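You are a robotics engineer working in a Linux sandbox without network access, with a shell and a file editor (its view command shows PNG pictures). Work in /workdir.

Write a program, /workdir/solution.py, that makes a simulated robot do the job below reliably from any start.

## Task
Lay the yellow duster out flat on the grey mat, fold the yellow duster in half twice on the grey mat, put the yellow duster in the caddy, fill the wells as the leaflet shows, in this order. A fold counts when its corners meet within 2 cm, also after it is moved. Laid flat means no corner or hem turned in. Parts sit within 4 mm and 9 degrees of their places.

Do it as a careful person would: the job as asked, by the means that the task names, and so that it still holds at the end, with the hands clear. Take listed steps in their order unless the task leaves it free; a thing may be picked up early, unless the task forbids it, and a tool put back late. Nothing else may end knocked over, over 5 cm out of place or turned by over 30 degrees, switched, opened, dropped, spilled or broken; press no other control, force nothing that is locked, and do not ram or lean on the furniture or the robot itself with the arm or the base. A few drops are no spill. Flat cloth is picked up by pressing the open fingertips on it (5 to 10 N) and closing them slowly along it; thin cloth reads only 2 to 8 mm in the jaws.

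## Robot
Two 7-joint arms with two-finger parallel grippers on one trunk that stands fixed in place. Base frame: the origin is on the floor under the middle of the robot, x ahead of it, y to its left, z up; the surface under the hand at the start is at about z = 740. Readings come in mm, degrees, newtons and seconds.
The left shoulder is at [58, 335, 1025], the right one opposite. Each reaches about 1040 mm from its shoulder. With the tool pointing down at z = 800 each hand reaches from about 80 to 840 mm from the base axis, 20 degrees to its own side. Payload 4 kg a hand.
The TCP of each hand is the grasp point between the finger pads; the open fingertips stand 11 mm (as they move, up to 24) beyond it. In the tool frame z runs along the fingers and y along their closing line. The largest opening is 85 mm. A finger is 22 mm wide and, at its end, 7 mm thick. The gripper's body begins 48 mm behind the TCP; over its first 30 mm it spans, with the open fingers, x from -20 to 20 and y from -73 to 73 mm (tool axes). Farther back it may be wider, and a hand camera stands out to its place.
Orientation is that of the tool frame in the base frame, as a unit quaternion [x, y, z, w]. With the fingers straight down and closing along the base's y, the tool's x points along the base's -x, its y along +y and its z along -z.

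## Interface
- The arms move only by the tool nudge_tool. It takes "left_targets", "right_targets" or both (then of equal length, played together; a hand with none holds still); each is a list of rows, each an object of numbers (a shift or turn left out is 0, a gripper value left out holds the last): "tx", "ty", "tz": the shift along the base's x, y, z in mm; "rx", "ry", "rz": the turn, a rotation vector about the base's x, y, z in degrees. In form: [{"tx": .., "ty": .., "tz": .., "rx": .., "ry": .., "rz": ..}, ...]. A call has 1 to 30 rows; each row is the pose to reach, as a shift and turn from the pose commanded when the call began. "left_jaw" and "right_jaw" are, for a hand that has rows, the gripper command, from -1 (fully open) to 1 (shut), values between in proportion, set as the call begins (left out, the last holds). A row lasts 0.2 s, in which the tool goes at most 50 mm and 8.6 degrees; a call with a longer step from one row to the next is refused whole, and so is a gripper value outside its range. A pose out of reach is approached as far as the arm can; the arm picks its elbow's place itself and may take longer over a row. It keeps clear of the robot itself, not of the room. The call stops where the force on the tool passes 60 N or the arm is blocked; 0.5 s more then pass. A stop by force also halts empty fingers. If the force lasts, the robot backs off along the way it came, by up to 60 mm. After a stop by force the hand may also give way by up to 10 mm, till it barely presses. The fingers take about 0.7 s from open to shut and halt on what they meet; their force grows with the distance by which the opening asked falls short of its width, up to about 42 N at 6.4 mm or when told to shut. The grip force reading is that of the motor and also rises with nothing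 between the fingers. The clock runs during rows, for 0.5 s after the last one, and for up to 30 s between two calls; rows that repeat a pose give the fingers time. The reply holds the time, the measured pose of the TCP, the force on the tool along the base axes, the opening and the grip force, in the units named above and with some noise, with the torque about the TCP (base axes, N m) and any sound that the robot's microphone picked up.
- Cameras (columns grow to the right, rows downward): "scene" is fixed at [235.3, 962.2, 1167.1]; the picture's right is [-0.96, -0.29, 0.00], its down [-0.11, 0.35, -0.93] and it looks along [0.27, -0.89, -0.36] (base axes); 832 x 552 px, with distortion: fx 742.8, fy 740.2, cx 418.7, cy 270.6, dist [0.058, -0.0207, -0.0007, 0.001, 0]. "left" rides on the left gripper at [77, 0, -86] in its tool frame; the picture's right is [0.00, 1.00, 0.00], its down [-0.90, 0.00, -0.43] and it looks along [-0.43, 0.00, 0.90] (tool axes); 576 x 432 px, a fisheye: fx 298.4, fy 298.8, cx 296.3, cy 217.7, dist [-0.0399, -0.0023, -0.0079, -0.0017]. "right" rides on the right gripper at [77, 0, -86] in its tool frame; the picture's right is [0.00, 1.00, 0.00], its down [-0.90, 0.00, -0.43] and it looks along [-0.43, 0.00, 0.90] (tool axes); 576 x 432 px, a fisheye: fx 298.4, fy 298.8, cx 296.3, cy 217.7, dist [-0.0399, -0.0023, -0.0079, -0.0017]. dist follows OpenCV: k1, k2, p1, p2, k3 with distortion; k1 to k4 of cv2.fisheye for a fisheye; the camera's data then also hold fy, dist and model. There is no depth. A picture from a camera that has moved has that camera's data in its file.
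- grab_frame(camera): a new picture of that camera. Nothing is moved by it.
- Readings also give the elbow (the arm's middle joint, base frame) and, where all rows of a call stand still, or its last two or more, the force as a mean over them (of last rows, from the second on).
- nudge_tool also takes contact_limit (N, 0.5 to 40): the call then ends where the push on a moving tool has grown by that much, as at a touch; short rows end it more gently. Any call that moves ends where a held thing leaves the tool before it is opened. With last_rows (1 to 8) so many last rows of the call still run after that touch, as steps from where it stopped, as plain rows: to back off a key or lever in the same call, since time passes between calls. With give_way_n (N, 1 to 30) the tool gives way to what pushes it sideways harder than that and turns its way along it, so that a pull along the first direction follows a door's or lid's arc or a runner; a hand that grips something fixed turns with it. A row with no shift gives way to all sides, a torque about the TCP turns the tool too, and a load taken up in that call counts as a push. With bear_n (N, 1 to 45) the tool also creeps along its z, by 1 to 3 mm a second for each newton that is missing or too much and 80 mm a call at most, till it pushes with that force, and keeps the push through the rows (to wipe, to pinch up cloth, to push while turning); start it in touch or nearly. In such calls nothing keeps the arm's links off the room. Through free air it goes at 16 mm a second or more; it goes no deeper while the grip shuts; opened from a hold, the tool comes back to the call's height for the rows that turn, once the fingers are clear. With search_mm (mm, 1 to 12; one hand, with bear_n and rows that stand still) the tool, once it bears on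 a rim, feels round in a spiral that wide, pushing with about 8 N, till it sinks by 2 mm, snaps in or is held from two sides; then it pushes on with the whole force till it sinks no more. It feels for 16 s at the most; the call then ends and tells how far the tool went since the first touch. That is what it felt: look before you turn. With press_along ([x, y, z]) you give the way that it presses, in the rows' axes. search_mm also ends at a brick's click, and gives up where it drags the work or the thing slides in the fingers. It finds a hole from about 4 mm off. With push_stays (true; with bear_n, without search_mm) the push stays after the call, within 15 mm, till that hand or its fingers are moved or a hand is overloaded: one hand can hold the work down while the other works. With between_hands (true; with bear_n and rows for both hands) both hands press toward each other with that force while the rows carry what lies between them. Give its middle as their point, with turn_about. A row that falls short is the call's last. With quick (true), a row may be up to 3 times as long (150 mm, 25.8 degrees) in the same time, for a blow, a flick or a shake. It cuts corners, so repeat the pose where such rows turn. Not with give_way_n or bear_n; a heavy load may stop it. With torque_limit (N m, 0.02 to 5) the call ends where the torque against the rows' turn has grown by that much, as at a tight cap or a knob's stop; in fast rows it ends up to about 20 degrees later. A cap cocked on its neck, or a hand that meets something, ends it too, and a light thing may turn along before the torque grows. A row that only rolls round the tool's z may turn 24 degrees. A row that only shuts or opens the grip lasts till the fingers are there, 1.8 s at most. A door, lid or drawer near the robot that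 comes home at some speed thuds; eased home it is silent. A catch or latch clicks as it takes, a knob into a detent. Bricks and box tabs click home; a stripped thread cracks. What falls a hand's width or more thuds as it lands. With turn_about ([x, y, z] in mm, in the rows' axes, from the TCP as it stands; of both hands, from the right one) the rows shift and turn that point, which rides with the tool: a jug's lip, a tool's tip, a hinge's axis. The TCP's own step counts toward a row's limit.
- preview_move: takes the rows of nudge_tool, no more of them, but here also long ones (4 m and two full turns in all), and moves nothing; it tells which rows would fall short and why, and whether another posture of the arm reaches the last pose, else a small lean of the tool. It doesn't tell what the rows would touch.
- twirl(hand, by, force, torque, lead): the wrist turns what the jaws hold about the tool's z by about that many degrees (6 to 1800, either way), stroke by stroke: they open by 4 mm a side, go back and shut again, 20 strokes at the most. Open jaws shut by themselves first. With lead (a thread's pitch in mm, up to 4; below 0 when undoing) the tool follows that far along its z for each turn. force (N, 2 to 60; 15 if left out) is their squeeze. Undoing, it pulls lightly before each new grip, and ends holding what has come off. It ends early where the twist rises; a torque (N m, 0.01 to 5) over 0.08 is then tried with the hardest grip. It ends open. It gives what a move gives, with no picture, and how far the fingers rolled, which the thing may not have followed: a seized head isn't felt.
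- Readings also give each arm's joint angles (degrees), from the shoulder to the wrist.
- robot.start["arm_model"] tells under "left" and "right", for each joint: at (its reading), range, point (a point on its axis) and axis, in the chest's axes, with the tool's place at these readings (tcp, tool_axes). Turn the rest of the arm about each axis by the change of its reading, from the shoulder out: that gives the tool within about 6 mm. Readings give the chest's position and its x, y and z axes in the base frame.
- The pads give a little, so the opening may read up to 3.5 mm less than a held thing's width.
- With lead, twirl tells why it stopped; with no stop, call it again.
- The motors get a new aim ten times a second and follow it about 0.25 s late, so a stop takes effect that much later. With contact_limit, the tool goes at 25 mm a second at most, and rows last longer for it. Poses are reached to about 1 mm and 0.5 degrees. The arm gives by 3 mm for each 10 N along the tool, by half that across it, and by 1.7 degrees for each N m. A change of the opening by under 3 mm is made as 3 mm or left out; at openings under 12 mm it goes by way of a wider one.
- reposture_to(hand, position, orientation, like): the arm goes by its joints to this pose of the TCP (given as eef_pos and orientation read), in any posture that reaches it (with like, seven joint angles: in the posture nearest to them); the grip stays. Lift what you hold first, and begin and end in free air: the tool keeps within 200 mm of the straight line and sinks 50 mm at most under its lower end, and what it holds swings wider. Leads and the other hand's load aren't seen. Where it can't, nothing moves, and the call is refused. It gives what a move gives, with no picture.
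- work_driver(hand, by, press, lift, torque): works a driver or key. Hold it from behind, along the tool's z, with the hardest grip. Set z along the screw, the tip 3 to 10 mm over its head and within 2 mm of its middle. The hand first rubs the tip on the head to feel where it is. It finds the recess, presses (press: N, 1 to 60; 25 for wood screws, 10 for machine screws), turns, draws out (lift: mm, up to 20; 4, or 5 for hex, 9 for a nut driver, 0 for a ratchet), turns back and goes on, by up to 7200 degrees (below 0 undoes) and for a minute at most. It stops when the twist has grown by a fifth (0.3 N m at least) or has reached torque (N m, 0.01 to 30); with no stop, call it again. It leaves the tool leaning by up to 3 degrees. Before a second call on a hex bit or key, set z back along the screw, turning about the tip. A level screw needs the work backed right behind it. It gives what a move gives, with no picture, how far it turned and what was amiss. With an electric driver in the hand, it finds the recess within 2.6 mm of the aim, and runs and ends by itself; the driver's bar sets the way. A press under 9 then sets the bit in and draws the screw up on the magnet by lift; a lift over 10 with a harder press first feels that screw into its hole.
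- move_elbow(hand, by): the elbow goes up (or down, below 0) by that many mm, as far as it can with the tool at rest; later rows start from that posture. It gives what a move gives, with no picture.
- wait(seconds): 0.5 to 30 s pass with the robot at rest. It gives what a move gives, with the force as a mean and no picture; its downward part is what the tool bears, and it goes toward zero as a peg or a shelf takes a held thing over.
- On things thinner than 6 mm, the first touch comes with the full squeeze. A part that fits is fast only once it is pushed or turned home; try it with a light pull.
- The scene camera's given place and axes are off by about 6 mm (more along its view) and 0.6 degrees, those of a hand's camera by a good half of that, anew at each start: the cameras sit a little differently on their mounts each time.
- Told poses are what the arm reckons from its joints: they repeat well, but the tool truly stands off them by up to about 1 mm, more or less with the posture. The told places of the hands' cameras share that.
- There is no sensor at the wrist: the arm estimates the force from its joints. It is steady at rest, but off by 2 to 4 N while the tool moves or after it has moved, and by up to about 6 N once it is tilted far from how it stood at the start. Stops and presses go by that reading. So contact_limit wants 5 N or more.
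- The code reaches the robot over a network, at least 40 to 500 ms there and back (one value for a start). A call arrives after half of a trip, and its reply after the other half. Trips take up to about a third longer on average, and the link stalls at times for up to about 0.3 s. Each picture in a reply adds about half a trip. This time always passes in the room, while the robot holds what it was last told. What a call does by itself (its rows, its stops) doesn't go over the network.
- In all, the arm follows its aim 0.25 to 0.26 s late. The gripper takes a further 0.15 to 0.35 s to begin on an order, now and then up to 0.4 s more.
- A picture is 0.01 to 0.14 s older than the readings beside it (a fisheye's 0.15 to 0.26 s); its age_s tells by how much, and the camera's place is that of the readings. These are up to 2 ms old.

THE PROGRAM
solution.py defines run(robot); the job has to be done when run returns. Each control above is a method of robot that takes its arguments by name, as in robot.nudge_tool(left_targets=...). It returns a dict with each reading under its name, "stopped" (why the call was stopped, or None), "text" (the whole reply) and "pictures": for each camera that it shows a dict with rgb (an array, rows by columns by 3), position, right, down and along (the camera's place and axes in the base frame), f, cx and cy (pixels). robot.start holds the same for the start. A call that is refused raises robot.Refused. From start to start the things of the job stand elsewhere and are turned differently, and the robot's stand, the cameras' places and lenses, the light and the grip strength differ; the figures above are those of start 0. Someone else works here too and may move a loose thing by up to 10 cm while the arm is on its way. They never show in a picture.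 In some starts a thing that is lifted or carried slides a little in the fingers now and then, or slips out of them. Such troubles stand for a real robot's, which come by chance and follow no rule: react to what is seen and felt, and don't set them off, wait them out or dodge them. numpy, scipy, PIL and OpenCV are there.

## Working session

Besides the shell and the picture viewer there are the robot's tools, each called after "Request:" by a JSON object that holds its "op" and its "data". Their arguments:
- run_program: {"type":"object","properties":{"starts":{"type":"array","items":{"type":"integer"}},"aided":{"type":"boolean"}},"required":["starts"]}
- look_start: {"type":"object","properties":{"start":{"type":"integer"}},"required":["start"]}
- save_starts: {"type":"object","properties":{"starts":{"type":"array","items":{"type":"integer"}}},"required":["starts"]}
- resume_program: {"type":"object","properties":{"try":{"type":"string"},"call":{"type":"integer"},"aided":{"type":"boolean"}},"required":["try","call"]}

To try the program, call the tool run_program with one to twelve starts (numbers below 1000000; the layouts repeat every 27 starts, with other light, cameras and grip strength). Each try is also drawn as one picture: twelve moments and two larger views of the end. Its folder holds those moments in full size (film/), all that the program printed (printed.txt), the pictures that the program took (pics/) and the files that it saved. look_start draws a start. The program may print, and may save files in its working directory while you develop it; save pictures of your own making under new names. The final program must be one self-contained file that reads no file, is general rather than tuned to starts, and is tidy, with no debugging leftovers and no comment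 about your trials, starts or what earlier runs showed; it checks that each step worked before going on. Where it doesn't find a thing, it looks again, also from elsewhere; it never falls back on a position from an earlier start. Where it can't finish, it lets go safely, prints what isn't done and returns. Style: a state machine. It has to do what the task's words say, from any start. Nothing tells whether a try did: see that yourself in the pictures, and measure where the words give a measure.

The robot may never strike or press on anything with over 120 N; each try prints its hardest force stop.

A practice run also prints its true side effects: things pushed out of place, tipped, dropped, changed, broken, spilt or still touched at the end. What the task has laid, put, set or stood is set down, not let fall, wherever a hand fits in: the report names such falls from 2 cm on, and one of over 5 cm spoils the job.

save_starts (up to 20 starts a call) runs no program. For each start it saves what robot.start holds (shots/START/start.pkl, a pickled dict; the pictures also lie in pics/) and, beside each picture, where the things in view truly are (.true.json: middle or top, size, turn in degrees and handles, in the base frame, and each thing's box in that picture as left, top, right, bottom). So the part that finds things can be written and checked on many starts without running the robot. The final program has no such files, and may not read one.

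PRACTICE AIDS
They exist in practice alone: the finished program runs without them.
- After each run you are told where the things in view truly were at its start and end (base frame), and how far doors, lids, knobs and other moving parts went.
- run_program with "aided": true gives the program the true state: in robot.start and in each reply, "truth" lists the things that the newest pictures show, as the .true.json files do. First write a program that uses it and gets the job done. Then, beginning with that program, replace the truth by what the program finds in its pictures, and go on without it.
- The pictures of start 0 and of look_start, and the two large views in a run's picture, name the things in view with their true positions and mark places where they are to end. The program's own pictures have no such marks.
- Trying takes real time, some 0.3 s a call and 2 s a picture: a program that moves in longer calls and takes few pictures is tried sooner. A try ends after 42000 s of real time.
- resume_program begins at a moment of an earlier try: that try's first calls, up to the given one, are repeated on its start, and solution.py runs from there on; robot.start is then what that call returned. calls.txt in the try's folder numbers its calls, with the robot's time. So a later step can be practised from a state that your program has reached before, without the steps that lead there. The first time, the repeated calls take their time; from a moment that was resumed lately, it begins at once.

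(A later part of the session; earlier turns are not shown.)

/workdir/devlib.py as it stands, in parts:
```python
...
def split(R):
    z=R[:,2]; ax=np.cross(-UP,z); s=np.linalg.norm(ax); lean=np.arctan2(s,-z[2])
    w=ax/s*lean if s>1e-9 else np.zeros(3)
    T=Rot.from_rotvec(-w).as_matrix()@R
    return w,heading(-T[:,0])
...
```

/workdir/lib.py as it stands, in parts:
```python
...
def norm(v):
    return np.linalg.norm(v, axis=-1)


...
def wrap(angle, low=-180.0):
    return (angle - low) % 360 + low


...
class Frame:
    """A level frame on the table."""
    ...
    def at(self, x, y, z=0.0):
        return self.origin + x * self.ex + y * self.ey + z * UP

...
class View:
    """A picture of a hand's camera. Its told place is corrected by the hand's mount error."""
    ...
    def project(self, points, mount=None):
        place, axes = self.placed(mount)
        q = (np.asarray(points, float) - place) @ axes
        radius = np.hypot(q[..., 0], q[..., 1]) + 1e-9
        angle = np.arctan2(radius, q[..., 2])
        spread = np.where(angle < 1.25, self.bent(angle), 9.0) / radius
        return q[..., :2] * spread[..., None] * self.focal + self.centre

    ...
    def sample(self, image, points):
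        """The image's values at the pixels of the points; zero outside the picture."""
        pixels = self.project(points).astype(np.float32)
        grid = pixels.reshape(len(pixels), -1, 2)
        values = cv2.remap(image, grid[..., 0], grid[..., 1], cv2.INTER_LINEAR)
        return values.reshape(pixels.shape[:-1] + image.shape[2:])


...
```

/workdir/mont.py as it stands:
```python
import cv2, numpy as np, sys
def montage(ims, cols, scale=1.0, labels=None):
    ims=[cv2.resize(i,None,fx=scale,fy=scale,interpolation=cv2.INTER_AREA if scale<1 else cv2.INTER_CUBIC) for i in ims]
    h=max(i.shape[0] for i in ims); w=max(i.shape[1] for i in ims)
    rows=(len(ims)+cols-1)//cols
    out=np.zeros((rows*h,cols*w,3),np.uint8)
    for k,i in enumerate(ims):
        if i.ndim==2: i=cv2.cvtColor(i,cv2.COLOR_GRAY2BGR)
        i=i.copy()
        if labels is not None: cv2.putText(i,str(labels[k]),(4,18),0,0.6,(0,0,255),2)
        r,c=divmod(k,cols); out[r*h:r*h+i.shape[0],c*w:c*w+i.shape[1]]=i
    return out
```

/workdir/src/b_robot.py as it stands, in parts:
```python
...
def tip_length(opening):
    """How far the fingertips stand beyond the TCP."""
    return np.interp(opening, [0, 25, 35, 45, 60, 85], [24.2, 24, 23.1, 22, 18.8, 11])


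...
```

Request:
{"op": "run_program", "data": {"starts": [27,28,29,30,32,33,34,35,36,37,38,40], "aided": true}}

```text
start 27: the program ran to its end; ended at 41 s after 22 calls; force stops 0; side effects: none; picture: runs/066_start27/film.png
truly, at the start (base frame, mm): yellow duster middle [739.0, -464.0, 741.0], its own corners [[927.0, -582.0, 741.0], [858.0, -287.0, 742.0], [562.0, -350.0, 744.0], [630.0, -644.0, 738.0]], 100% lying open; grey mat top [545.0, -169.0, 744.0], turned -91.0 degrees; caddy top [466.0, 158.0, 746.0], turned -89.0 degrees; caddy middle [515.0, 159.0, 755.0], turned -89.0 degrees; silver paint bottle middle [384.0, 324.0, 783.0], turned 54.0 degrees; gold paint bottle middle [563.0, 388.0, 783.0], turned -92.0 degrees; black paint bottle middle [565.0, 322.0, 783.0], turned 179.0 degrees; white glue bottle middle [426.0, 380.0, 792.0], turned -155.0 degrees; red paint dauber middle [505.0, 299.0, 776.0], turned -138.0 degrees; blue paint dauber middle [513.0, 457.0, 751.0], turned 176.0 degrees; green paint dauber middle [411.0, 445.0, 770.0], turned -172.0 degrees; orange paint dauber middle [483.0, 378.0, 776.0], turned -108.0 degrees; bottle board middle [523.0, 361.0, 743.0], turned -93.0 degrees; grey mat middle [545.0, -169.0, 742.0], turned -91.0 degrees; caddy leaflet middle [871.0, 126.0, 873.0], turned -99.0 degrees
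truly, at the end (base frame, mm): yellow duster middle [739.0, -464.0, 741.0], its own corners [[927.0, -582.0, 741.0], [858.0, -287.0, 742.0], [562.0, -350.0, 744.0], [630.0, -644.0, 738.0]], 100% lying open; grey mat top [545.0, -169.0, 744.0], turned -91.0 degrees; caddy top [466.0, 158.0, 746.0], turned -89.0 degrees; caddy middle [515.0, 159.0, 755.0], turned -89.0 degrees; silver paint bottle middle [384.0, 324.0, 783.0], turned 54.0 degrees; gold paint bottle middle [563.0, 388.0, 783.0], turned -92.0 degrees; black paint bottle middle [565.0, 322.0, 783.0], turned 179.0 degrees; white glue bottle middle [426.0, 380.0, 792.0], turned -155.0 degrees; red paint dauber middle [505.0, 299.0, 776.0], turned -138.0 degrees; blue paint dauber middle [513.0, 457.0, 751.0], turned 176.0 degrees; green paint dauber middle [411.0, 445.0, 770.0], turned -172.0 degrees; orange paint dauber middle [483.0, 378.0, 776.0], turned -108.0 degrees; grey mat middle [545.0, -169.0, 742.0], turned -91.0 degrees

start 28: the program ran to its end; ended at 70 s after 36 calls; force stops 0; side effects: none; picture: runs/066_start28/film.png
truly, at the start (base frame, mm): yellow duster middle [610.0, -315.0, 741.0], its own corners [[812.0, -406.0, 741.0], [704.0, -124.0, 742.0], [419.0, -227.0, 741.0], [527.0, -496.0, 724.0]], 100% lying open; grey mat top [445.0, -8.0, 744.0], turned -94.0 degrees; caddy top [381.0, 320.0, 746.0], turned -90.0 degrees; caddy middle [430.0, 320.0, 755.0], turned -90.0 degrees; silver paint bottle middle [367.0, 637.0, 755.0], turned 178.0 degrees; gold paint bottle middle [548.0, 549.0, 783.0], turned -95.0 degrees; black paint bottle middle [460.0, 585.0, 783.0], turned 9.0 degrees; white glue bottle middle [543.0, 485.0, 792.0], turned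 -95.0 degrees; red paint dauber middle [366.0, 445.0, 766.0], turned -9.0 degrees; blue paint dauber middle [396.0, 503.0, 776.0], turned 39.0 degrees; green paint dauber middle [268.0, 599.0, 751.0], turned 86.0 degrees; orange paint dauber middle [386.0, 562.0, 776.0], turned -119.0 degrees; grey mat middle [445.0, -8.0, 742.0], turned -94.0 degrees; bottle board middle [441.0, 526.0, 743.0], turned -95.0 degrees; caddy leaflet middle [762.0, 305.0, 873.0], turned -89.0 degrees
truly, at the end (base frame, mm): yellow duster middle [610.0, -315.0, 741.0], its own corners [[812.0, -406.0, 741.0], [704.0, -124.0, 742.0], [419.0, -227.0, 741.0], [527.0, -496.0, 724.0]], 100% lying open; grey mat top [445.0, -8.0, 744.0], turned -94.0 degrees; caddy top [381.0, 320.0, 746.0], turned -90.0 degrees; caddy middle [430.0, 320.0, 755.0], turned -90.0 degrees; silver paint bottle middle [367.0, 637.0, 755.0], turned 178.0 degrees; gold paint bottle middle [548.0, 549.0, 783.0], turned -95.0 degrees; black paint bottle middle [460.0, 585.0, 783.0], turned 9.0 degrees; white glue bottle middle [543.0, 485.0, 792.0], turned -95.0 degrees; red paint dauber middle [366.0, 445.0, 766.0], turned -9.0 degrees; blue paint dauber middle [396.0, 503.0, 776.0], turned 39.0 degrees; green paint dauber middle [268.0, 599.0, 751.0], turned 86.0 degrees; orange paint dauber middle [386.0, 562.0, 776.0], turned -119.0 degrees; grey mat middle [445.0, -8.0, 742.0], turned -94.0 degrees; caddy leaflet middle [762.0, 305.0, 873.0], turned -89.0 degrees

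start 29: the program ran to its end; ended at 46 s after 22 calls; force stops 0; side effects: none; picture: runs/066_start29/film.png
truly, at the start (base frame, mm): yellow duster middle [649.0, -411.0, 741.0], its own corners [[855.0, -490.0, 741.0], [731.0, -215.0, 745.0], [453.0, -335.0, 741.0], [577.0, -594.0, 723.0]], 100% lying open; grey mat top [545.0, -109.0, 744.0], turned -89.0 degrees; caddy top [459.0, 209.0, 746.0], turned -90.0 degrees; caddy middle [508.0, 209.0, 755.0], turned -90.0 degrees; silver paint bottle middle [592.0, 531.0, 755.0], turned -2.0 degrees; gold paint bottle middle [659.0, 533.0, 755.0], turned -1.0 degrees; black paint bottle middle [522.0, 456.0, 783.0], turned 90.0 degrees; white glue bottle middle [667.0, 365.0, 792.0], turned -117.0 degrees; red paint dauber middle [717.0, 472.0, 751.0], turned -79.0 degrees; blue paint dauber middle [469.0, 439.0, 776.0], turned 22.0 degrees; green paint dauber middle [434.0, 388.0, 776.0], turned -89.0 degrees; orange paint dauber middle [363.0, 394.0, 751.0], turned -85.0 degrees; grey mat middle [545.0, -109.0, 742.0], turned -89.0 degrees; bottle board middle [538.0, 422.0, 743.0], turned -89.0 degrees
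truly, at the end (base frame, mm): yellow duster middle [649.0, -411.0, 741.0], its own corners [[855.0, -490.0, 741.0], [731.0, -215.0, 745.0], [453.0, -335.0, 741.0], [577.0, -594.0, 723.0]], 100% lying open; grey mat top [545.0, -109.0, 744.0], turned -89.0 degrees; caddy top [459.0, 209.0, 746.0], turned -90.0 degrees; caddy middle [508.0, 209.0, 755.0], turned -90.0 degrees; silver paint bottle middle [592.0, 531.0, 755.0], turned -2.0 degrees; gold paint bottle middle [659.0, 533.0, 755.0], turned -1.0 degrees; black paint bottle middle [522.0, 456.0, 783.0], turned 90.0 degrees; white glue bottle middle [667.0, 365.0, 792.0], turned -117.0 degrees; red paint dauber middle [717.0, 472.0, 751.0], turned -79.0 degrees; blue paint dauber middle [469.0, 439.0, 776.0], turned 22.0 degrees; green paint dauber middle [434.0, 388.0, 776.0], turned -89.0 degrees; orange paint dauber middle [363.0, 394.0, 751.0], turned -85.0 degrees; grey mat middle [545.0, -109.0, 742.0], turned -89.0 degrees

start 30: the program ran to its end; ended at 53 s after 22 calls; force stops 0; side effects: none; picture: runs/066_start30/film.png
truly, at the start (base frame, mm): yellow duster middle [668.0, -354.0, 741.0], its own corners [[882.0, -410.0, 741.0], [727.0, -150.0, 742.0], [465.0, -300.0, 741.0], [616.0, -549.0, 727.0]], 100% lying open; grey mat top [488.0, -52.0, 744.0], turned -92.0 degrees; caddy top [438.0, 261.0, 746.0], turned -87.0 degrees; caddy middle [487.0, 264.0, 755.0], turned -87.0 degrees; silver paint bottle middle [381.0, 506.0, 783.0], turned -108.0 degrees; gold paint bottle middle [593.0, 572.0, 755.0], turned 179.0 degrees; black paint bottle middle [662.0, 438.0, 755.0], turned 93.0 degrees; white glue bottle middle [572.0, 455.0, 792.0], turned -84.0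 degrees; red paint dauber middle [290.0, 506.0, 751.0], turned -89.0 degrees; blue paint dauber middle [506.0, 497.0, 776.0], turned -174.0 degrees; green paint dauber middle [305.0, 419.0, 751.0], turned 90.0 degrees; orange paint dauber middle [528.0, 586.0, 751.0], turned 178.0 degrees; grey mat middle [488.0, -52.0, 742.0], turned -92.0 degrees; bottle board middle [480.0, 470.0, 743.0], turned -90.0 degrees; caddy leaflet middle [822.0, 271.0, 873.0], turned -100.0 degrees
truly, at the end (base frame, mm): yellow duster middle [668.0, -354.0, 741.0], its own corners [[882.0, -410.0, 741.0], [727.0, -150.0, 742.0], [465.0, -300.0, 741.0], [616.0, -549.0, 727.0]], 100% lying open; grey mat top [488.0, -52.0, 744.0], turned -92.0 degrees; caddy top [438.0, 261.0, 746.0], turned -87.0 degrees; caddy middle [487.0, 264.0, 755.0], turned -87.0 degrees; silver paint bottle middle [381.0, 506.0, 783.0], turned -108.0 degrees; gold paint bottle middle [593.0, 572.0, 755.0], turned 179.0 degrees; black paint bottle middle [662.0, 438.0, 755.0], turned 93.0 degrees; white glue bottle middle [572.0, 455.0, 792.0], turned -84.0 degrees; red paint dauber middle [290.0, 506.0, 751.0], turned -89.0 degrees; blue paint dauber middle [506.0, 497.0, 776.0], turned -174.0 degrees; green paint dauber middle [305.0, 419.0, 751.0], turned 90.0 degrees; orange paint dauber middle [528.0, 586.0, 751.0], turned 178.0 degrees; grey mat middle [488.0, -52.0, 742.0], turned -92.0 degrees

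start 32: the program ran to its end; ended at 49 s after 22 calls; force stops 0; side effects: none; picture: runs/066_start32/film.png
truly, at the start (base frame, mm): yellow duster middle [663.0, -317.0, 741.0], its own corners [[849.0, -437.0, 741.0], [784.0, -142.0, 742.0], [486.0, -201.0, 741.0], [551.0, -496.0, 737.0]], 100% lying open; grey mat top [533.0, -8.0, 744.0], turned -90.0 degrees; caddy top [499.0, 313.0, 746.0], turned -87.0 degrees; caddy middle [548.0, 316.0, 755.0], turned -87.0 degrees; silver paint bottle middle [499.0, 631.0, 755.0], turned -2.0 degrees; gold paint bottle middle [613.0, 535.0, 783.0], turned -123.0 degrees; black paint bottle middle [568.0, 466.0, 783.0], turned 18.0 degrees; white glue bottle middle [656.0, 466.0, 792.0], turned 77.0 degrees; red paint dauber middle [564.0, 521.0, 776.0], turned 51.0 degrees; blue paint dauber middle [422.0, 580.0, 776.0], turned 170.0 degrees; green paint dauber middle [491.0, 473.0, 776.0], turned 153.0 degrees; orange paint dauber middle [350.0, 482.0, 751.0], turned -84.0 degrees; bottle board middle [530.0, 520.0, 743.0], turned -90.0 degrees; grey mat middle [533.0, -8.0, 742.0], turned -90.0 degrees; caddy leaflet middle [830.0, 340.0, 873.0], turned -90.0 degrees
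truly, at the end (base frame, mm): yellow duster middle [663.0, -317.0, 741.0], its own corners [[849.0, -437.0, 741.0], [784.0, -142.0, 742.0], [486.0, -201.0, 741.0], [551.0, -496.0, 737.0]], 100% lying open; grey mat top [533.0, -8.0, 744.0], turned -90.0 degrees; caddy top [499.0, 313.0, 746.0], turned -87.0 degrees; caddy middle [548.0, 316.0, 755.0], turned -87.0 degrees; silver paint bottle middle [499.0, 631.0, 755.0], turned -2.0 degrees; gold paint bottle middle [613.0, 535.0, 783.0], turned -123.0 degrees; black paint bottle middle [568.0, 466.0, 783.0], turned 18.0 degrees; white glue bottle middle [656.0, 466.0, 792.0], turned 77.0 degrees; red paint dauber middle [564.0, 521.0, 776.0], turned 51.0 degrees; blue paint dauber middle [422.0, 580.0, 776.0], turned 170.0 degrees; green paint dauber middle [491.0, 473.0, 776.0], turned 153.0 degrees; orange paint dauber middle [350.0, 482.0, 751.0], turned -84.0 degrees; grey mat middle [533.0, -8.0, 742.0], turned -90.0 degrees

start 33: the program ran to its end; ended at 45 s after 22 calls; force stops 0; side effects: none; picture: runs/066_start33/film.png
truly, at the start (base frame, mm): yellow duster middle [724.0, -471.0, 740.0], its own corners [[910.0, -591.0, 741.0], [846.0, -295.0, 742.0], [548.0, -355.0, 741.0], [613.0, -649.0, 736.0]], 100% lying open; grey mat top [541.0, -152.0, 744.0], turned -86.0 degrees; caddy top [467.0, 170.0, 746.0], turned -92.0 degrees; caddy middle [516.0, 169.0, 755.0], turned -92.0 degrees; silver paint bottle middle [371.0, 411.0, 755.0], turned -93.0 degrees; gold paint bottle middle [651.0, 418.0, 783.0], turned -175.0 degrees; black paint bottle middle [549.0, 432.0, 783.0], turned -51.0 degrees; white glue bottle middle [650.0, 322.0, 792.0], turned 84.0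 degrees; red paint dauber middle [376.0, 324.0, 751.0], turned -91.0 degrees; blue paint dauber middle [602.0, 330.0, 776.0], turned 96.0 degrees; green paint dauber middle [472.0, 345.0, 776.0], turned 34.0 degrees; orange paint dauber middle [459.0, 411.0, 776.0], turned 13.0 degrees; grey mat middle [541.0, -152.0, 742.0], turned -86.0 degrees; bottle board middle [560.0, 376.0, 743.0], turned -93.0 degrees
truly, at the end (base frame, mm): yellow duster middle [724.0, -471.0, 740.0], its own corners [[910.0, -591.0, 741.0], [846.0, -295.0, 742.0], [548.0, -355.0, 741.0], [613.0, -649.0, 736.0]], 100% lying open; grey mat top [541.0, -152.0, 744.0], turned -86.0 degrees; caddy top [467.0, 170.0, 746.0], turned -92.0 degrees; caddy middle [516.0, 169.0, 755.0], turned -92.0 degrees; silver paint bottle middle [371.0, 411.0, 755.0], turned -93.0 degrees; gold paint bottle middle [651.0, 418.0, 783.0], turned -175.0 degrees; black paint bottle middle [549.0, 432.0, 783.0], turned -51.0 degrees; white glue bottle middle [650.0, 322.0, 792.0], turned 84.0 degrees; red paint dauber middle [376.0, 324.0, 751.0], turned -91.0 degrees; blue paint dauber middle [602.0, 330.0, 776.0], turned 96.0 degrees; green paint dauber middle [472.0, 345.0, 776.0], turned 34.0 degrees; orange paint dauber middle [459.0, 411.0, 776.0], turned 13.0 degrees; grey mat middle [541.0, -152.0, 742.0], turned -86.0 degrees

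start 34: the program ran to its end; ended at 53 s after 22 calls; force stops 0; side effects: none; picture: runs/066_start34/film.png
truly, at the start (base frame, mm): yellow duster middle [687.0, -351.0, 741.0], its own corners [[878.0, -463.0, 741.0], [801.0, -171.0, 742.0], [506.0, -242.0, 741.0], [583.0, -535.0, 740.0]], 100% lying open; grey mat top [482.0, -50.0, 744.0], turned -92.0 degrees; caddy top [436.0, 276.0, 746.0], turned -91.0 degrees; caddy middle [485.0, 275.0, 755.0], turned -91.0 degrees; silver paint bottle middle [515.0, 438.0, 783.0], turned -90.0 degrees; gold paint bottle middle [584.0, 473.0, 783.0], turned -134.0 degrees; black paint bottle middle [481.0, 582.0, 755.0], turned -178.0 degrees; white glue bottle middle [464.0, 429.0, 792.0], turned 159.0 degrees; red paint dauber middle [337.0, 417.0, 776.0], turned -123.0 degrees; blue paint dauber middle [340.0, 508.0, 776.0], turned 118.0 degrees; green paint dauber middle [662.0, 419.0, 751.0], turned 90.0 degrees; orange paint dauber middle [402.0, 527.0, 776.0], turned 140.0 degrees; bottle board middle [480.0, 470.0, 743.0], turned -90.0 degrees; grey mat middle [482.0, -50.0, 742.0], turned -92.0 degrees; caddy leaflet middle [795.0, 301.0, 873.0], turned -88.0 degrees
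truly, at the end (base frame, mm): yellow duster middle [687.0, -351.0, 741.0], its own corners [[878.0, -463.0, 741.0], [801.0, -171.0, 742.0], [506.0, -242.0, 741.0], [583.0, -535.0, 740.0]], 100% lying open; grey mat top [482.0, -50.0, 744.0], turned -92.0 degrees; caddy top [436.0, 276.0, 746.0], turned -91.0 degrees; caddy middle [485.0, 275.0, 755.0], turned -91.0 degrees; silver paint bottle middle [515.0, 438.0, 783.0], turned -90.0 degrees; gold paint bottle middle [584.0, 473.0, 783.0], turned -134.0 degrees; black paint bottle middle [481.0, 582.0, 755.0], turned -178.0 degrees; white glue bottle middle [464.0, 429.0, 792.0], turned 159.0 degrees; red paint dauber middle [337.0, 417.0, 776.0], turned -123.0 degrees; blue paint dauber middle [340.0, 508.0, 776.0], turned 118.0 degrees; green paint dauber middle [662.0, 419.0, 751.0], turned 90.0 degrees; orange paint dauber middle [402.0, 527.0, 776.0], turned 140.0 degrees; grey mat middle [482.0, -50.0, 742.0], turned -92.0 degrees

start 35: the program ran to its end; ended at 46 s after 22 calls; force stops 0; side effects: none; picture: runs/066_start35/film.png
truly, at the start (base frame, mm): yellow duster middle [806.0, -322.0, 741.0], its own corners [[1006.0, -413.0, 741.0], [899.0, -130.0, 742.0], [618.0, -243.0, 741.0], [726.0, -499.0, 765.0]], 100% lying open; grey mat top [632.0, -6.0, 744.0], turned -91.0 degrees; caddy top [561.0, 310.0, 746.0], turned -87.0 degrees; caddy middle [610.0, 313.0, 755.0], turned -87.0 degrees; silver paint bottle middle [665.0, 536.0, 783.0], turned -173.0 degrees; gold paint bottle middle [767.0, 496.0, 783.0], turned -158.0 degrees; black paint bottle middle [643.0, 587.0, 783.0], turned 135.0 degrees; white glue bottle middle [618.0, 492.0, 792.0], turned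 -92.0 degrees; red paint dauber middle [442.0, 541.0, 751.0], turned 89.0 degrees; blue paint dauber middle [574.0, 434.0, 751.0], turned -114.0 degrees; green paint dauber middle [720.0, 442.0, 766.0], turned -137.0 degrees; orange paint dauber middle [553.0, 528.0, 776.0], turned -152.0 degrees; grey mat middle [632.0, -6.0, 742.0], turned -91.0 degrees; bottle board middle [623.0, 524.0, 743.0], turned -87.0 degrees
truly, at the end (base frame, mm): yellow duster middle [806.0, -322.0, 741.0], its own corners [[1006.0, -413.0, 741.0], [899.0, -130.0, 742.0], [618.0, -243.0, 741.0], [726.0, -499.0, 765.0]], 100% lying open; grey mat top [632.0, -6.0, 744.0], turned -91.0 degrees; caddy top [561.0, 310.0, 746.0], turned -87.0 degrees; caddy middle [610.0, 313.0, 755.0], turned -87.0 degrees; silver paint bottle middle [665.0, 536.0, 783.0], turned -173.0 degrees; gold paint bottle middle [767.0, 496.0, 783.0], turned -158.0 degrees; black paint bottle middle [643.0, 587.0, 783.0], turned 135.0 degrees; white glue bottle middle [618.0, 492.0, 792.0], turned -92.0 degrees; red paint dauber middle [442.0, 541.0, 751.0], turned 89.0 degrees; blue paint dauber middle [574.0, 434.0, 751.0], turned -114.0 degrees; green paint dauber middle [720.0, 442.0, 766.0], turned -137.0 degrees; orange paint dauber middle [553.0, 528.0, 776.0], turned -152.0 degrees; grey mat middle [632.0, -6.0, 742.0], turned -91.0 degrees

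start 36: the program ran to its end; ended at 47 s after 22 calls; force stops 0; side effects: none; picture: runs/066_start36/film.png
truly, at the start (base frame, mm): yellow duster middle [714.0, -509.0, 741.0], its own corners [[901.0, -627.0, 741.0], [831.0, -332.0, 742.0], [535.0, -398.0, 741.0], [627.0, -639.0, 768.0]], 100% lying open; grey mat top [588.0, -143.0, 744.0], turned -90.0 degrees; caddy top [540.0, 159.0, 746.0], turned -90.0 degrees; caddy middle [589.0, 159.0, 755.0], turned -90.0 degrees; silver paint bottle middle [627.0, 378.0, 783.0], turned 75.0 degrees; gold paint bottle middle [518.0, 357.0, 783.0], turned -142.0 degrees; black paint bottle middle [614.0, 430.0, 783.0], turned 176.0 degrees; white glue bottle middle [695.0, 343.0, 792.0], turned 29.0 degrees; red paint dauber middle [422.0, 399.0, 751.0], turned 85.0 degrees; blue paint dauber middle [469.0, 442.0, 776.0], turned 94.0 degrees; green paint dauber middle [737.0, 434.0, 770.0], turned 46.0 degrees; orange paint dauber middle [625.0, 326.0, 776.0], turned -13.0 degrees; bottle board middle [598.0, 376.0, 743.0], turned -99.0 degrees; grey mat middle [588.0, -143.0, 742.0], turned -90.0 degrees
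truly, at the end (base frame, mm): yellow duster middle [714.0, -509.0, 741.0], its own corners [[901.0, -627.0, 741.0], [831.0, -332.0, 742.0], [535.0, -398.0, 741.0], [627.0, -639.0, 768.0]], 100% lying open; grey mat top [588.0, -143.0, 744.0], turned -90.0 degrees; caddy top [540.0, 159.0, 746.0], turned -90.0 degrees; caddy middle [589.0, 159.0, 755.0], turned -90.0 degrees; silver paint bottle middle [627.0, 378.0, 783.0], turned 75.0 degrees; gold paint bottle middle [518.0, 357.0, 783.0], turned -142.0 degrees; black paint bottle middle [614.0, 430.0, 783.0], turned 176.0 degrees; white glue bottle middle [695.0, 343.0, 792.0], turned 29.0 degrees; red paint dauber middle [422.0, 399.0, 751.0], turned 85.0 degrees; blue paint dauber middle [469.0, 442.0, 776.0], turned 94.0 degrees; green paint dauber middle [737.0, 434.0, 770.0], turned 46.0 degrees; orange paint dauber middle [625.0, 326.0, 776.0], turned -13.0 degrees; grey mat middle [588.0, -143.0, 742.0], turned -90.0 degrees

start 37: the program ran to its end; ended at 44 s after 22 calls; force stops 0; side effects: none; picture: runs/066_start37/film.png
truly, at the start (base frame, mm): yellow duster middle [681.0, -390.0, 741.0], its own corners [[900.0, -426.0, 741.0], [719.0, -183.0, 742.0], [473.0, -359.0, 741.0], [657.0, -496.0, 749.0]], 100% lying open; grey mat top [497.0, -66.0, 744.0], turned -87.0 degrees; caddy top [411.0, 263.0, 746.0], turned -96.0 degrees; caddy middle [460.0, 258.0, 755.0], turned -96.0 degrees; silver paint bottle middle [453.0, 573.0, 755.0], turned -3.0 degrees; gold paint bottle middle [533.0, 435.0, 783.0], turned -100.0 degrees; black paint bottle middle [560.0, 504.0, 783.0], turned -108.0 degrees; white glue bottle middle [701.0, 447.0, 757.0], turned -94.0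 degrees; red paint dauber middle [385.0, 460.0, 776.0], turned -145.0 degrees; blue paint dauber middle [322.0, 512.0, 770.0], turned -168.0 degrees; green paint dauber middle [361.0, 417.0, 776.0], turned -72.0 degrees; orange paint dauber middle [383.0, 521.0, 776.0], turned 82.0 degrees; grey mat middle [497.0, -66.0, 742.0], turned -87.0 degrees; bottle board middle [480.0, 470.0, 743.0], turned -90.0 degrees; caddy leaflet middle [819.0, 188.0, 873.0], turned -84.0 degrees
truly, at the end (base frame, mm): yellow duster middle [681.0, -390.0, 741.0], its own corners [[900.0, -426.0, 741.0], [719.0, -183.0, 742.0], [473.0, -359.0, 741.0], [657.0, -496.0, 749.0]], 100% lying open; grey mat top [497.0, -66.0, 744.0], turned -87.0 degrees; caddy top [411.0, 263.0, 746.0], turned -96.0 degrees; caddy middle [460.0, 258.0, 755.0], turned -96.0 degrees; silver paint bottle middle [453.0, 573.0, 755.0], turned -3.0 degrees; gold paint bottle middle [533.0, 435.0, 783.0], turned -100.0 degrees; black paint bottle middle [560.0, 504.0, 783.0], turned -108.0 degrees; white glue bottle middle [701.0, 447.0, 757.0], turned -94.0 degrees; red paint dauber middle [385.0, 460.0, 776.0], turned -145.0 degrees; blue paint dauber middle [322.0, 512.0, 770.0], turned -168.0 degrees; green paint dauber middle [361.0, 417.0, 776.0], turned -72.0 degrees; orange paint dauber middle [383.0, 521.0, 776.0], turned 82.0 degrees; grey mat middle [497.0, -66.0, 742.0], turned -87.0 degrees

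start 38: the program ran to its end; ended at 44 s after 22 calls; force stops 0; side effects: none; picture: runs/066_start38/film.png
truly, at the start (base frame, mm): yellow duster middle [735.0, -456.0, 741.0], its own corners [[940.0, -537.0, 741.0], [815.0, -262.0, 742.0], [538.0, -385.0, 741.0], [680.0, -541.0, 749.0]], 98% lying open; grey mat top [595.0, -101.0, 744.0], turned -86.0 degrees; caddy top [531.0, 220.0, 746.0], turned -90.0 degrees; caddy middle [580.0, 220.0, 755.0], turned -90.0 degrees; silver paint bottle middle [399.0, 395.0, 755.0], turned -94.0 degrees; gold paint bottle middle [690.0, 476.0, 783.0], turned -159.0 degrees; black paint bottle middle [716.0, 368.0, 783.0], turned -123.0 degrees; white glue bottle middle [648.0, 557.0, 757.0], turned -7.0 degrees; red paint dauber middle [423.0, 445.0, 770.0], turned -60.0 degrees; blue paint dauber middle [628.0, 443.0, 776.0], turned 170.0 degrees; green paint dauber middle [520.0, 338.0, 769.0], turned 103.0 degrees; orange paint dauber middle [580.0, 337.0, 770.0], turned 56.0 degrees; bottle board middle [595.0, 421.0, 743.0], turned -93.0 degrees; grey mat middle [595.0, -101.0, 742.0], turned -86.0 degrees; caddy leaflet middle [908.0, 171.0, 873.0], turned -87.0 degrees
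truly, at the end (base frame, mm): yellow duster middle [735.0, -456.0, 741.0], its own corners [[940.0, -537.0, 741.0], [815.0, -262.0, 742.0], [538.0, -385.0, 741.0], [680.0, -541.0, 749.0]], 98% lying open; grey mat top [595.0, -101.0, 744.0], turned -86.0 degrees; caddy top [531.0, 220.0, 746.0], turned -90.0 degrees; caddy middle [580.0, 220.0, 755.0], turned -90.0 degrees; silver paint bottle middle [399.0, 395.0, 755.0], turned -94.0 degrees; gold paint bottle middle [690.0, 476.0, 783.0], turned -159.0 degrees; black paint bottle middle [716.0, 368.0, 783.0], turned -123.0 degrees; white glue bottle middle [648.0, 557.0, 757.0], turned -7.0 degrees; red paint dauber middle [423.0, 445.0, 770.0], turned -60.0 degrees; blue paint dauber middle [628.0, 443.0, 776.0], turned 170.0 degrees; green paint dauber middle [520.0, 338.0, 769.0], turned 103.0 degrees; orange paint dauber middle [580.0, 337.0, 770.0], turned 56.0 degrees; grey mat middle [595.0, -101.0, 742.0], turned -86.0 degrees

start 40: the program ran to its end; ended at 52 s after 22 calls; force stops 0; side effects: none; picture: runs/066_start40/film.png
truly, at the start (base frame, mm): yellow duster middle [786.0, -355.0, 740.0], its own corners [[957.0, -493.0, 739.0], [924.0, -192.0, 742.0], [622.0, -225.0, 741.0], [667.0, -493.0, 704.0]], 100% lying open; grey mat top [592.0, -7.0, 744.0], turned -94.0 degrees; caddy top [560.0, 335.0, 746.0], turned -90.0 degrees; caddy middle [609.0, 335.0, 755.0], turned -90.0 degrees; silver paint bottle middle [532.0, 494.0, 783.0], turned 15.0 degrees; gold paint bottle middle [662.0, 578.0, 783.0], turned 151.0 degrees; black paint bottle middle [592.0, 584.0, 783.0], turned -35.0 degrees; white glue bottle middle [680.0, 496.0, 792.0], turned -94.0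 degrees; red paint dauber middle [523.0, 599.0, 776.0], turned 41.0 degrees; blue paint dauber middle [754.0, 498.0, 751.0], turned 88.0 degrees; green paint dauber middle [609.0, 486.0, 776.0], turned 121.0 degrees; orange paint dauber middle [455.0, 556.0, 776.0], turned -38.0 degrees; grey mat middle [592.0, -7.0, 742.0], turned -94.0 degrees; bottle board middle [577.0, 536.0, 743.0], turned -94.0 degrees
truly, at the end (base frame, mm): yellow duster middle [786.0, -355.0, 740.0], its own corners [[957.0, -493.0, 739.0], [924.0, -192.0, 742.0], [622.0, -225.0, 741.0], [667.0, -493.0, 704.0]], 100% lying open; grey mat top [592.0, -7.0, 744.0], turned -94.0 degrees; caddy top [560.0, 335.0, 746.0], turned -90.0 degrees; caddy middle [609.0, 335.0, 755.0], turned -90.0 degrees; silver paint bottle middle [532.0, 494.0, 783.0], turned 15.0 degrees; gold paint bottle middle [662.0, 578.0, 783.0], turned 151.0 degrees; black paint bottle middle [592.0, 584.0, 783.0], turned -35.0 degrees; white glue bottle middle [680.0, 496.0, 792.0], turned -94.0 degrees; red paint dauber middle [523.0, 599.0, 776.0], turned 41.0 degrees; blue paint dauber middle [754.0, 498.0, 751.0], turned 88.0 degrees; green paint dauber middle [609.0, 486.0, 776.0], turned 121.0 degrees; orange paint dauber middle [455.0, 556.0, 776.0], turned -38.0 degrees; grey mat middle [592.0, -7.0, 742.0], turned -94.0 degrees
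```

```bash
cat /workdir/runs/066*/preview.txt
```

```text
{'stopped': None, 'text': 'left hand would fall short: row 2, 3 (row 2: joint 4 at its end (1 is at the shoulder); short by 331.0 mm and 0.0 degrees; another posture of the arm reaches the last pose)', 'left hand would fall short': 'row 2, 3 (row 2: joint 4 at its end (1 is at the shoulder); short by 331.0 mm and 0.0 degrees; another posture of the arm reaches the last pose)', 'truth': [{'name': 'yellow duster', 'centre': [610.0, -315.0, 741.0], 'corners': [[419.0, -227.0, 741.0], [527.0, -496.0, 724.0], [812.0, -406.0, 741.0], [704.0, -124.0, 742.0]], 'top_z': 746.0, 'own_corners': [[812.0, -406.0, 741.0], [704.0, -124.0, 742.0], [419.0, -227.0, 741.0], [527.0, -496.0, 724.0]], 'lies_open': 1.0}, {'name': 'grey mat', 'top': [445.0, -8.0, 744.0], 'size': [356.0, 356.0], 'yaw': -94.0}, {'name': 'caddy', 'top': [381.0, 320.0, 746.0], 'size': [194.0, 200.0], 'yaw': -90.0}, {'name': 'caddy', 'centre': [430.0, 320.0, 755.0], 'size': [206.0, 310.0, 30.0], 'yaw': -90.0, 'tilt': 0, 'foot_top_z': [740.0, 770.0]}, {'name': 'silver paint bottle', 'centre': [367.0, 637.0, 755.0], 'size': [30.0, 30.0, 74.0], 'yaw': 178.0, 'tilt': 90, 'foot_top_z': [734.0, 775.0]}, {'name': 'gold paint bottle', 'centre': [548.0, 549.0, 783.0], 'size': [30.0, 30.0, 74.0], 'yaw': -95.0, 'tilt': 0, 'foot_top_z': [746.0, 820.0]}, {'name': 'black paint bottle', 'centre': [460.0, 585.0, 783.0], 'size': [30.0, 30.0, 74.0], 'yaw': 9.0, 'tilt': 0, 'foot_top_z': [746.0, 820.0]}, {'name': 'white glue bottle', 'centre': [543.0, 485.0, 792.0], 'size': [34.0, 34.0, 92.0], 'yaw': -95.0, 'tilt': 0, 'foot_top_z': [746.0, 838.0]}, {'name': 'red paint dauber', 'centre': [366.0, 445.0, 766.0], 'size': [22.0, 22.0, 60.0], 'yaw': -9.0, 'tilt': 55, 'foot_top_z': [739.0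, 793.0]}, {'name': 'blue paint dauber', 'centre': [396.0, 503.0, 776.0], 'size': [22.0, 22.0, 60.0], 'yaw': 39.0, 'tilt': 0, 'foot_top_z': [746.0, 806.0]}, {'name': 'green paint dauber', 'centre': [268.0, 599.0, 751.0], 'size': [22.0, 22.0, 60.0], 'yaw': 86.0, 'tilt': 90, 'foot_top_z': [736.0, 766.0]}, {'name': 'orange paint dauber', 'centre': [386.0, 562.0, 776.0], 'size': [22.0, 22.0, 60.0], 'yaw': -119.0, 'tilt': 0, 'foot_top_z': [746.0, 806.0]}, {'name': 'grey mat', 'centre': [445.0, -8.0, 742.0], 'size': [360.0, 360.0, 4.0], 'yaw': -94.0, 'tilt': 0, 'foot_top_z': [740.0, 744.0]}, {'name': 'caddy leaflet', 'centre': [762.0, 305.0, 873.0], 'size': [420.0, 193.0, 265.0], 'yaw': -89.0, 'tilt': 0, 'foot_top_z': [740.0, 1005.0]}], 'pictures': {}}
```

```bash
cd /workdir; cat > sv.py <<'E'
import glob,pickle,cv2,numpy as np
from lib import *
from mont import montage
np.set_printoptions(precision=2,suppress=True,linewidth=170)
def surveys(): return sorted(glob.glob('/workdir/runs/*/survey.pkl'),key=lambda f:int(f.split('start')[1].split('/')[0])%27)
def load(f):
    d=pickle.load(open(f,'rb')); mounts={h:np.zeros(6) for h in HANDS}; views=[]
    for e in d['log']:
        p=dict(e['picture']); p['rgb']=cv2.imdecode(p['rgb'],1)
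        v=View(p,e['hand'],e['pose'],e['opening'],mounts[e['hand']]); v.tag=e['tag']; views.append(v)
    return int(f.split('start')[1].split('/')[0]),views,d['truth'],mounts
def tframe(T,name='grey mat',z=744):
    t=T[name]; return Frame([*t['centre'][:2],z],wrap(t['yaw']+90))
def show(ims,cols,scale=1,labels=None): cv2.imwrite('/workdir/v/a.png',montage([i[...,::-1] if i.ndim==3 else i for i in ims],cols,scale,labels))
E
python - <<'E'
from sv import *
rows={k:[] for k in ('mat','table','duster','wood','board')}
for f in surveys():
    s,views,T,_=load(f); M=tframe(T); C=tframe(T,'caddy',770); D=np.array(T['yellow duster']['own_corners'])
    pts={'mat':[M.at(x,y) for x in (-120,0,120) for y in (-120,0,120)],'table':[M.at(-150,-260,-4),M.at(220,-20,-4),C.at(-60,380,-30)],'duster':[D.mean(0)*.5+d*.5 for d in D],'wood':[C.at(104,y) for y in (-48,0,48)]+[C.at(x,y,-24) for x in (-100,0) for y in (-50,50)]}
    for v in views:
        im=cv2.blur(v.rgb,(5,5))
        for k,P in pts.items():
            P=np.array(P); uv=v.project(P); ok=(uv[:,1]>8)&(uv[:,1]<250)&(norm(uv-v.centre)<280)
            rows[k]+=list(v.sample(im,P)[ok])
import matplotlib
E
python - <<'E'
import sys; sys.path.insert(0,'/workdir')
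from sv import *
rows={k:[] for k in ('mat','table','duster','wood')}
for f in surveys():
    s,views,T,_=load(f); M=tframe(T); C=tframe(T,'caddy',770); D=np.array(T['yellow duster']['own_corners'])
    pts={'mat':[M.at(x,y) for x in (-120,0,120) for y in (-120,0,120)],'table':[M.at(-175,-260,-4),M.at(220,-20,-4),C.at(-60,400,-30)],'duster':[D.mean(0)*.5+d*.5 for d in D],'wood':[C.at(104,y) for y in (-48,0,48)]+[C.at(x,y,-24) for x in (-100,0) for y in (-50,50)]}
    for v in views:
        im=cv2.blur(v.rgb,(5,5))
        for k,P in pts.items():
            P=np.array(P); uv=v.project(P); ok=(uv[:,1]>8)&(uv[:,1]<250)&(norm(uv-v.centre)<280)
            rows[k]+=list(v.sample(im,P)[ok])
img=np.full((700,700,3),255,np.uint8)
for (k,r),col in zip(rows.items(),((0,0,255),(0,160,0),(220,200,0),(160,60,0))):
    r=np.array(r,float)+8; a=np.log(r[:,0]/r[:,1]); b=np.log(r[:,2]/r[:,1])
    print(k,len(r),'R/G',np.percentile(a,[1,10,50,90,99]),'B/G',np.percentile(b,[1,10,50,90,99]),'G',np.percentile(r[:,1]-8,[1,50,99]))
    for x,y in zip(a,b): cv2.circle(img,(int(400+x*400),int(200-y*400)),1,col,-1)
cv2.line(img,(400,0),(400,700),0); cv2.line(img,(0,200),(700,200),0)
show([img],1)
E
```

```text
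mat 914 R/G [-0.23 -0.08 -0.05 -0.02  0.02] B/G [0.05 0.09 0.13 0.16 0.22] G [ 93.13 166.   240.87]
table 137 R/G [-0.6  -0.44 -0.41 -0.38 -0.36] B/G [-0.11 -0.09 -0.05 -0.02  0.04] G [ 93.   127.   185.64]
duster 181 R/G [-0.03  0.13  0.17  0.2   0.24] B/G [-0.87 -0.83 -0.72 -0.57 -0.41] G [ 95.8 154.  214.4]
wood 702 R/G [-0.11  0.    0.11  0.15  0.19] B/G [-0.21 -0.18 -0.13 -0.04  0.  ] G [102.02 208.   255.  ]Traceback (most recent call last):
  File "<stdin>", line 11, in <module>
ModuleNotFoundError: No module named 'matplotlib'
```

View /workdir/v/a.png

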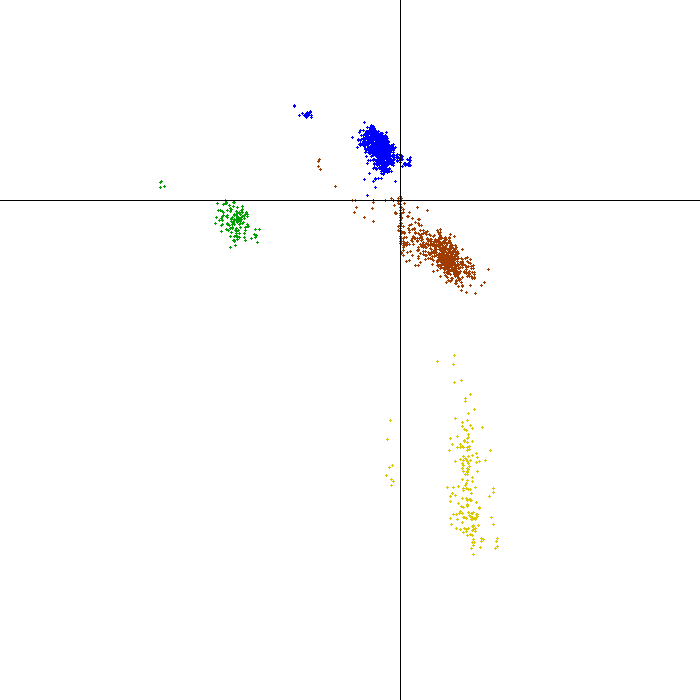

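```bash
cd /workdir; python - <<'E'
from sv import *
s,views,T,_=load('runs/066_start28/survey.pkl')
ims=[]
for v in [views[-7]]+views[-6:][1::2]+[views[-4]]:
    im=np.clip((v.rgb/255.)**.6*255,0,255).astype(np.uint8); im=cv2.resize(im[216:],None,fx=1.6,fy=1.6)
    p,R=v.pose; w=v.opening; L=tip_length(w)
    for sg in (-1,1):
        for x in (-11,11):
            for z in (L,L-37):
                for y in (w/2,w/2+7):
                    u=(v.project(p+R@[x,sg*y,z])-[0,216])*1.6; cv2.circle(im,tuple(int(a) for a in u),2,(255,0,0),-1)
        for y in (20,30,40,50,60,70):
            for z in (-25,-48,-70):
                u=(v.project(p+R@[15,sg*y,z])-[0,216])*1.6; cv2.circle(im,tuple(int(a) for a in u),2,(0,255,0) if y%20==0 else (255,255,0),-1)
    ims.append(im); print(w)
show(ims,2)
E
```

```text
85.2
55.2
25.1
0.0
40.3
```

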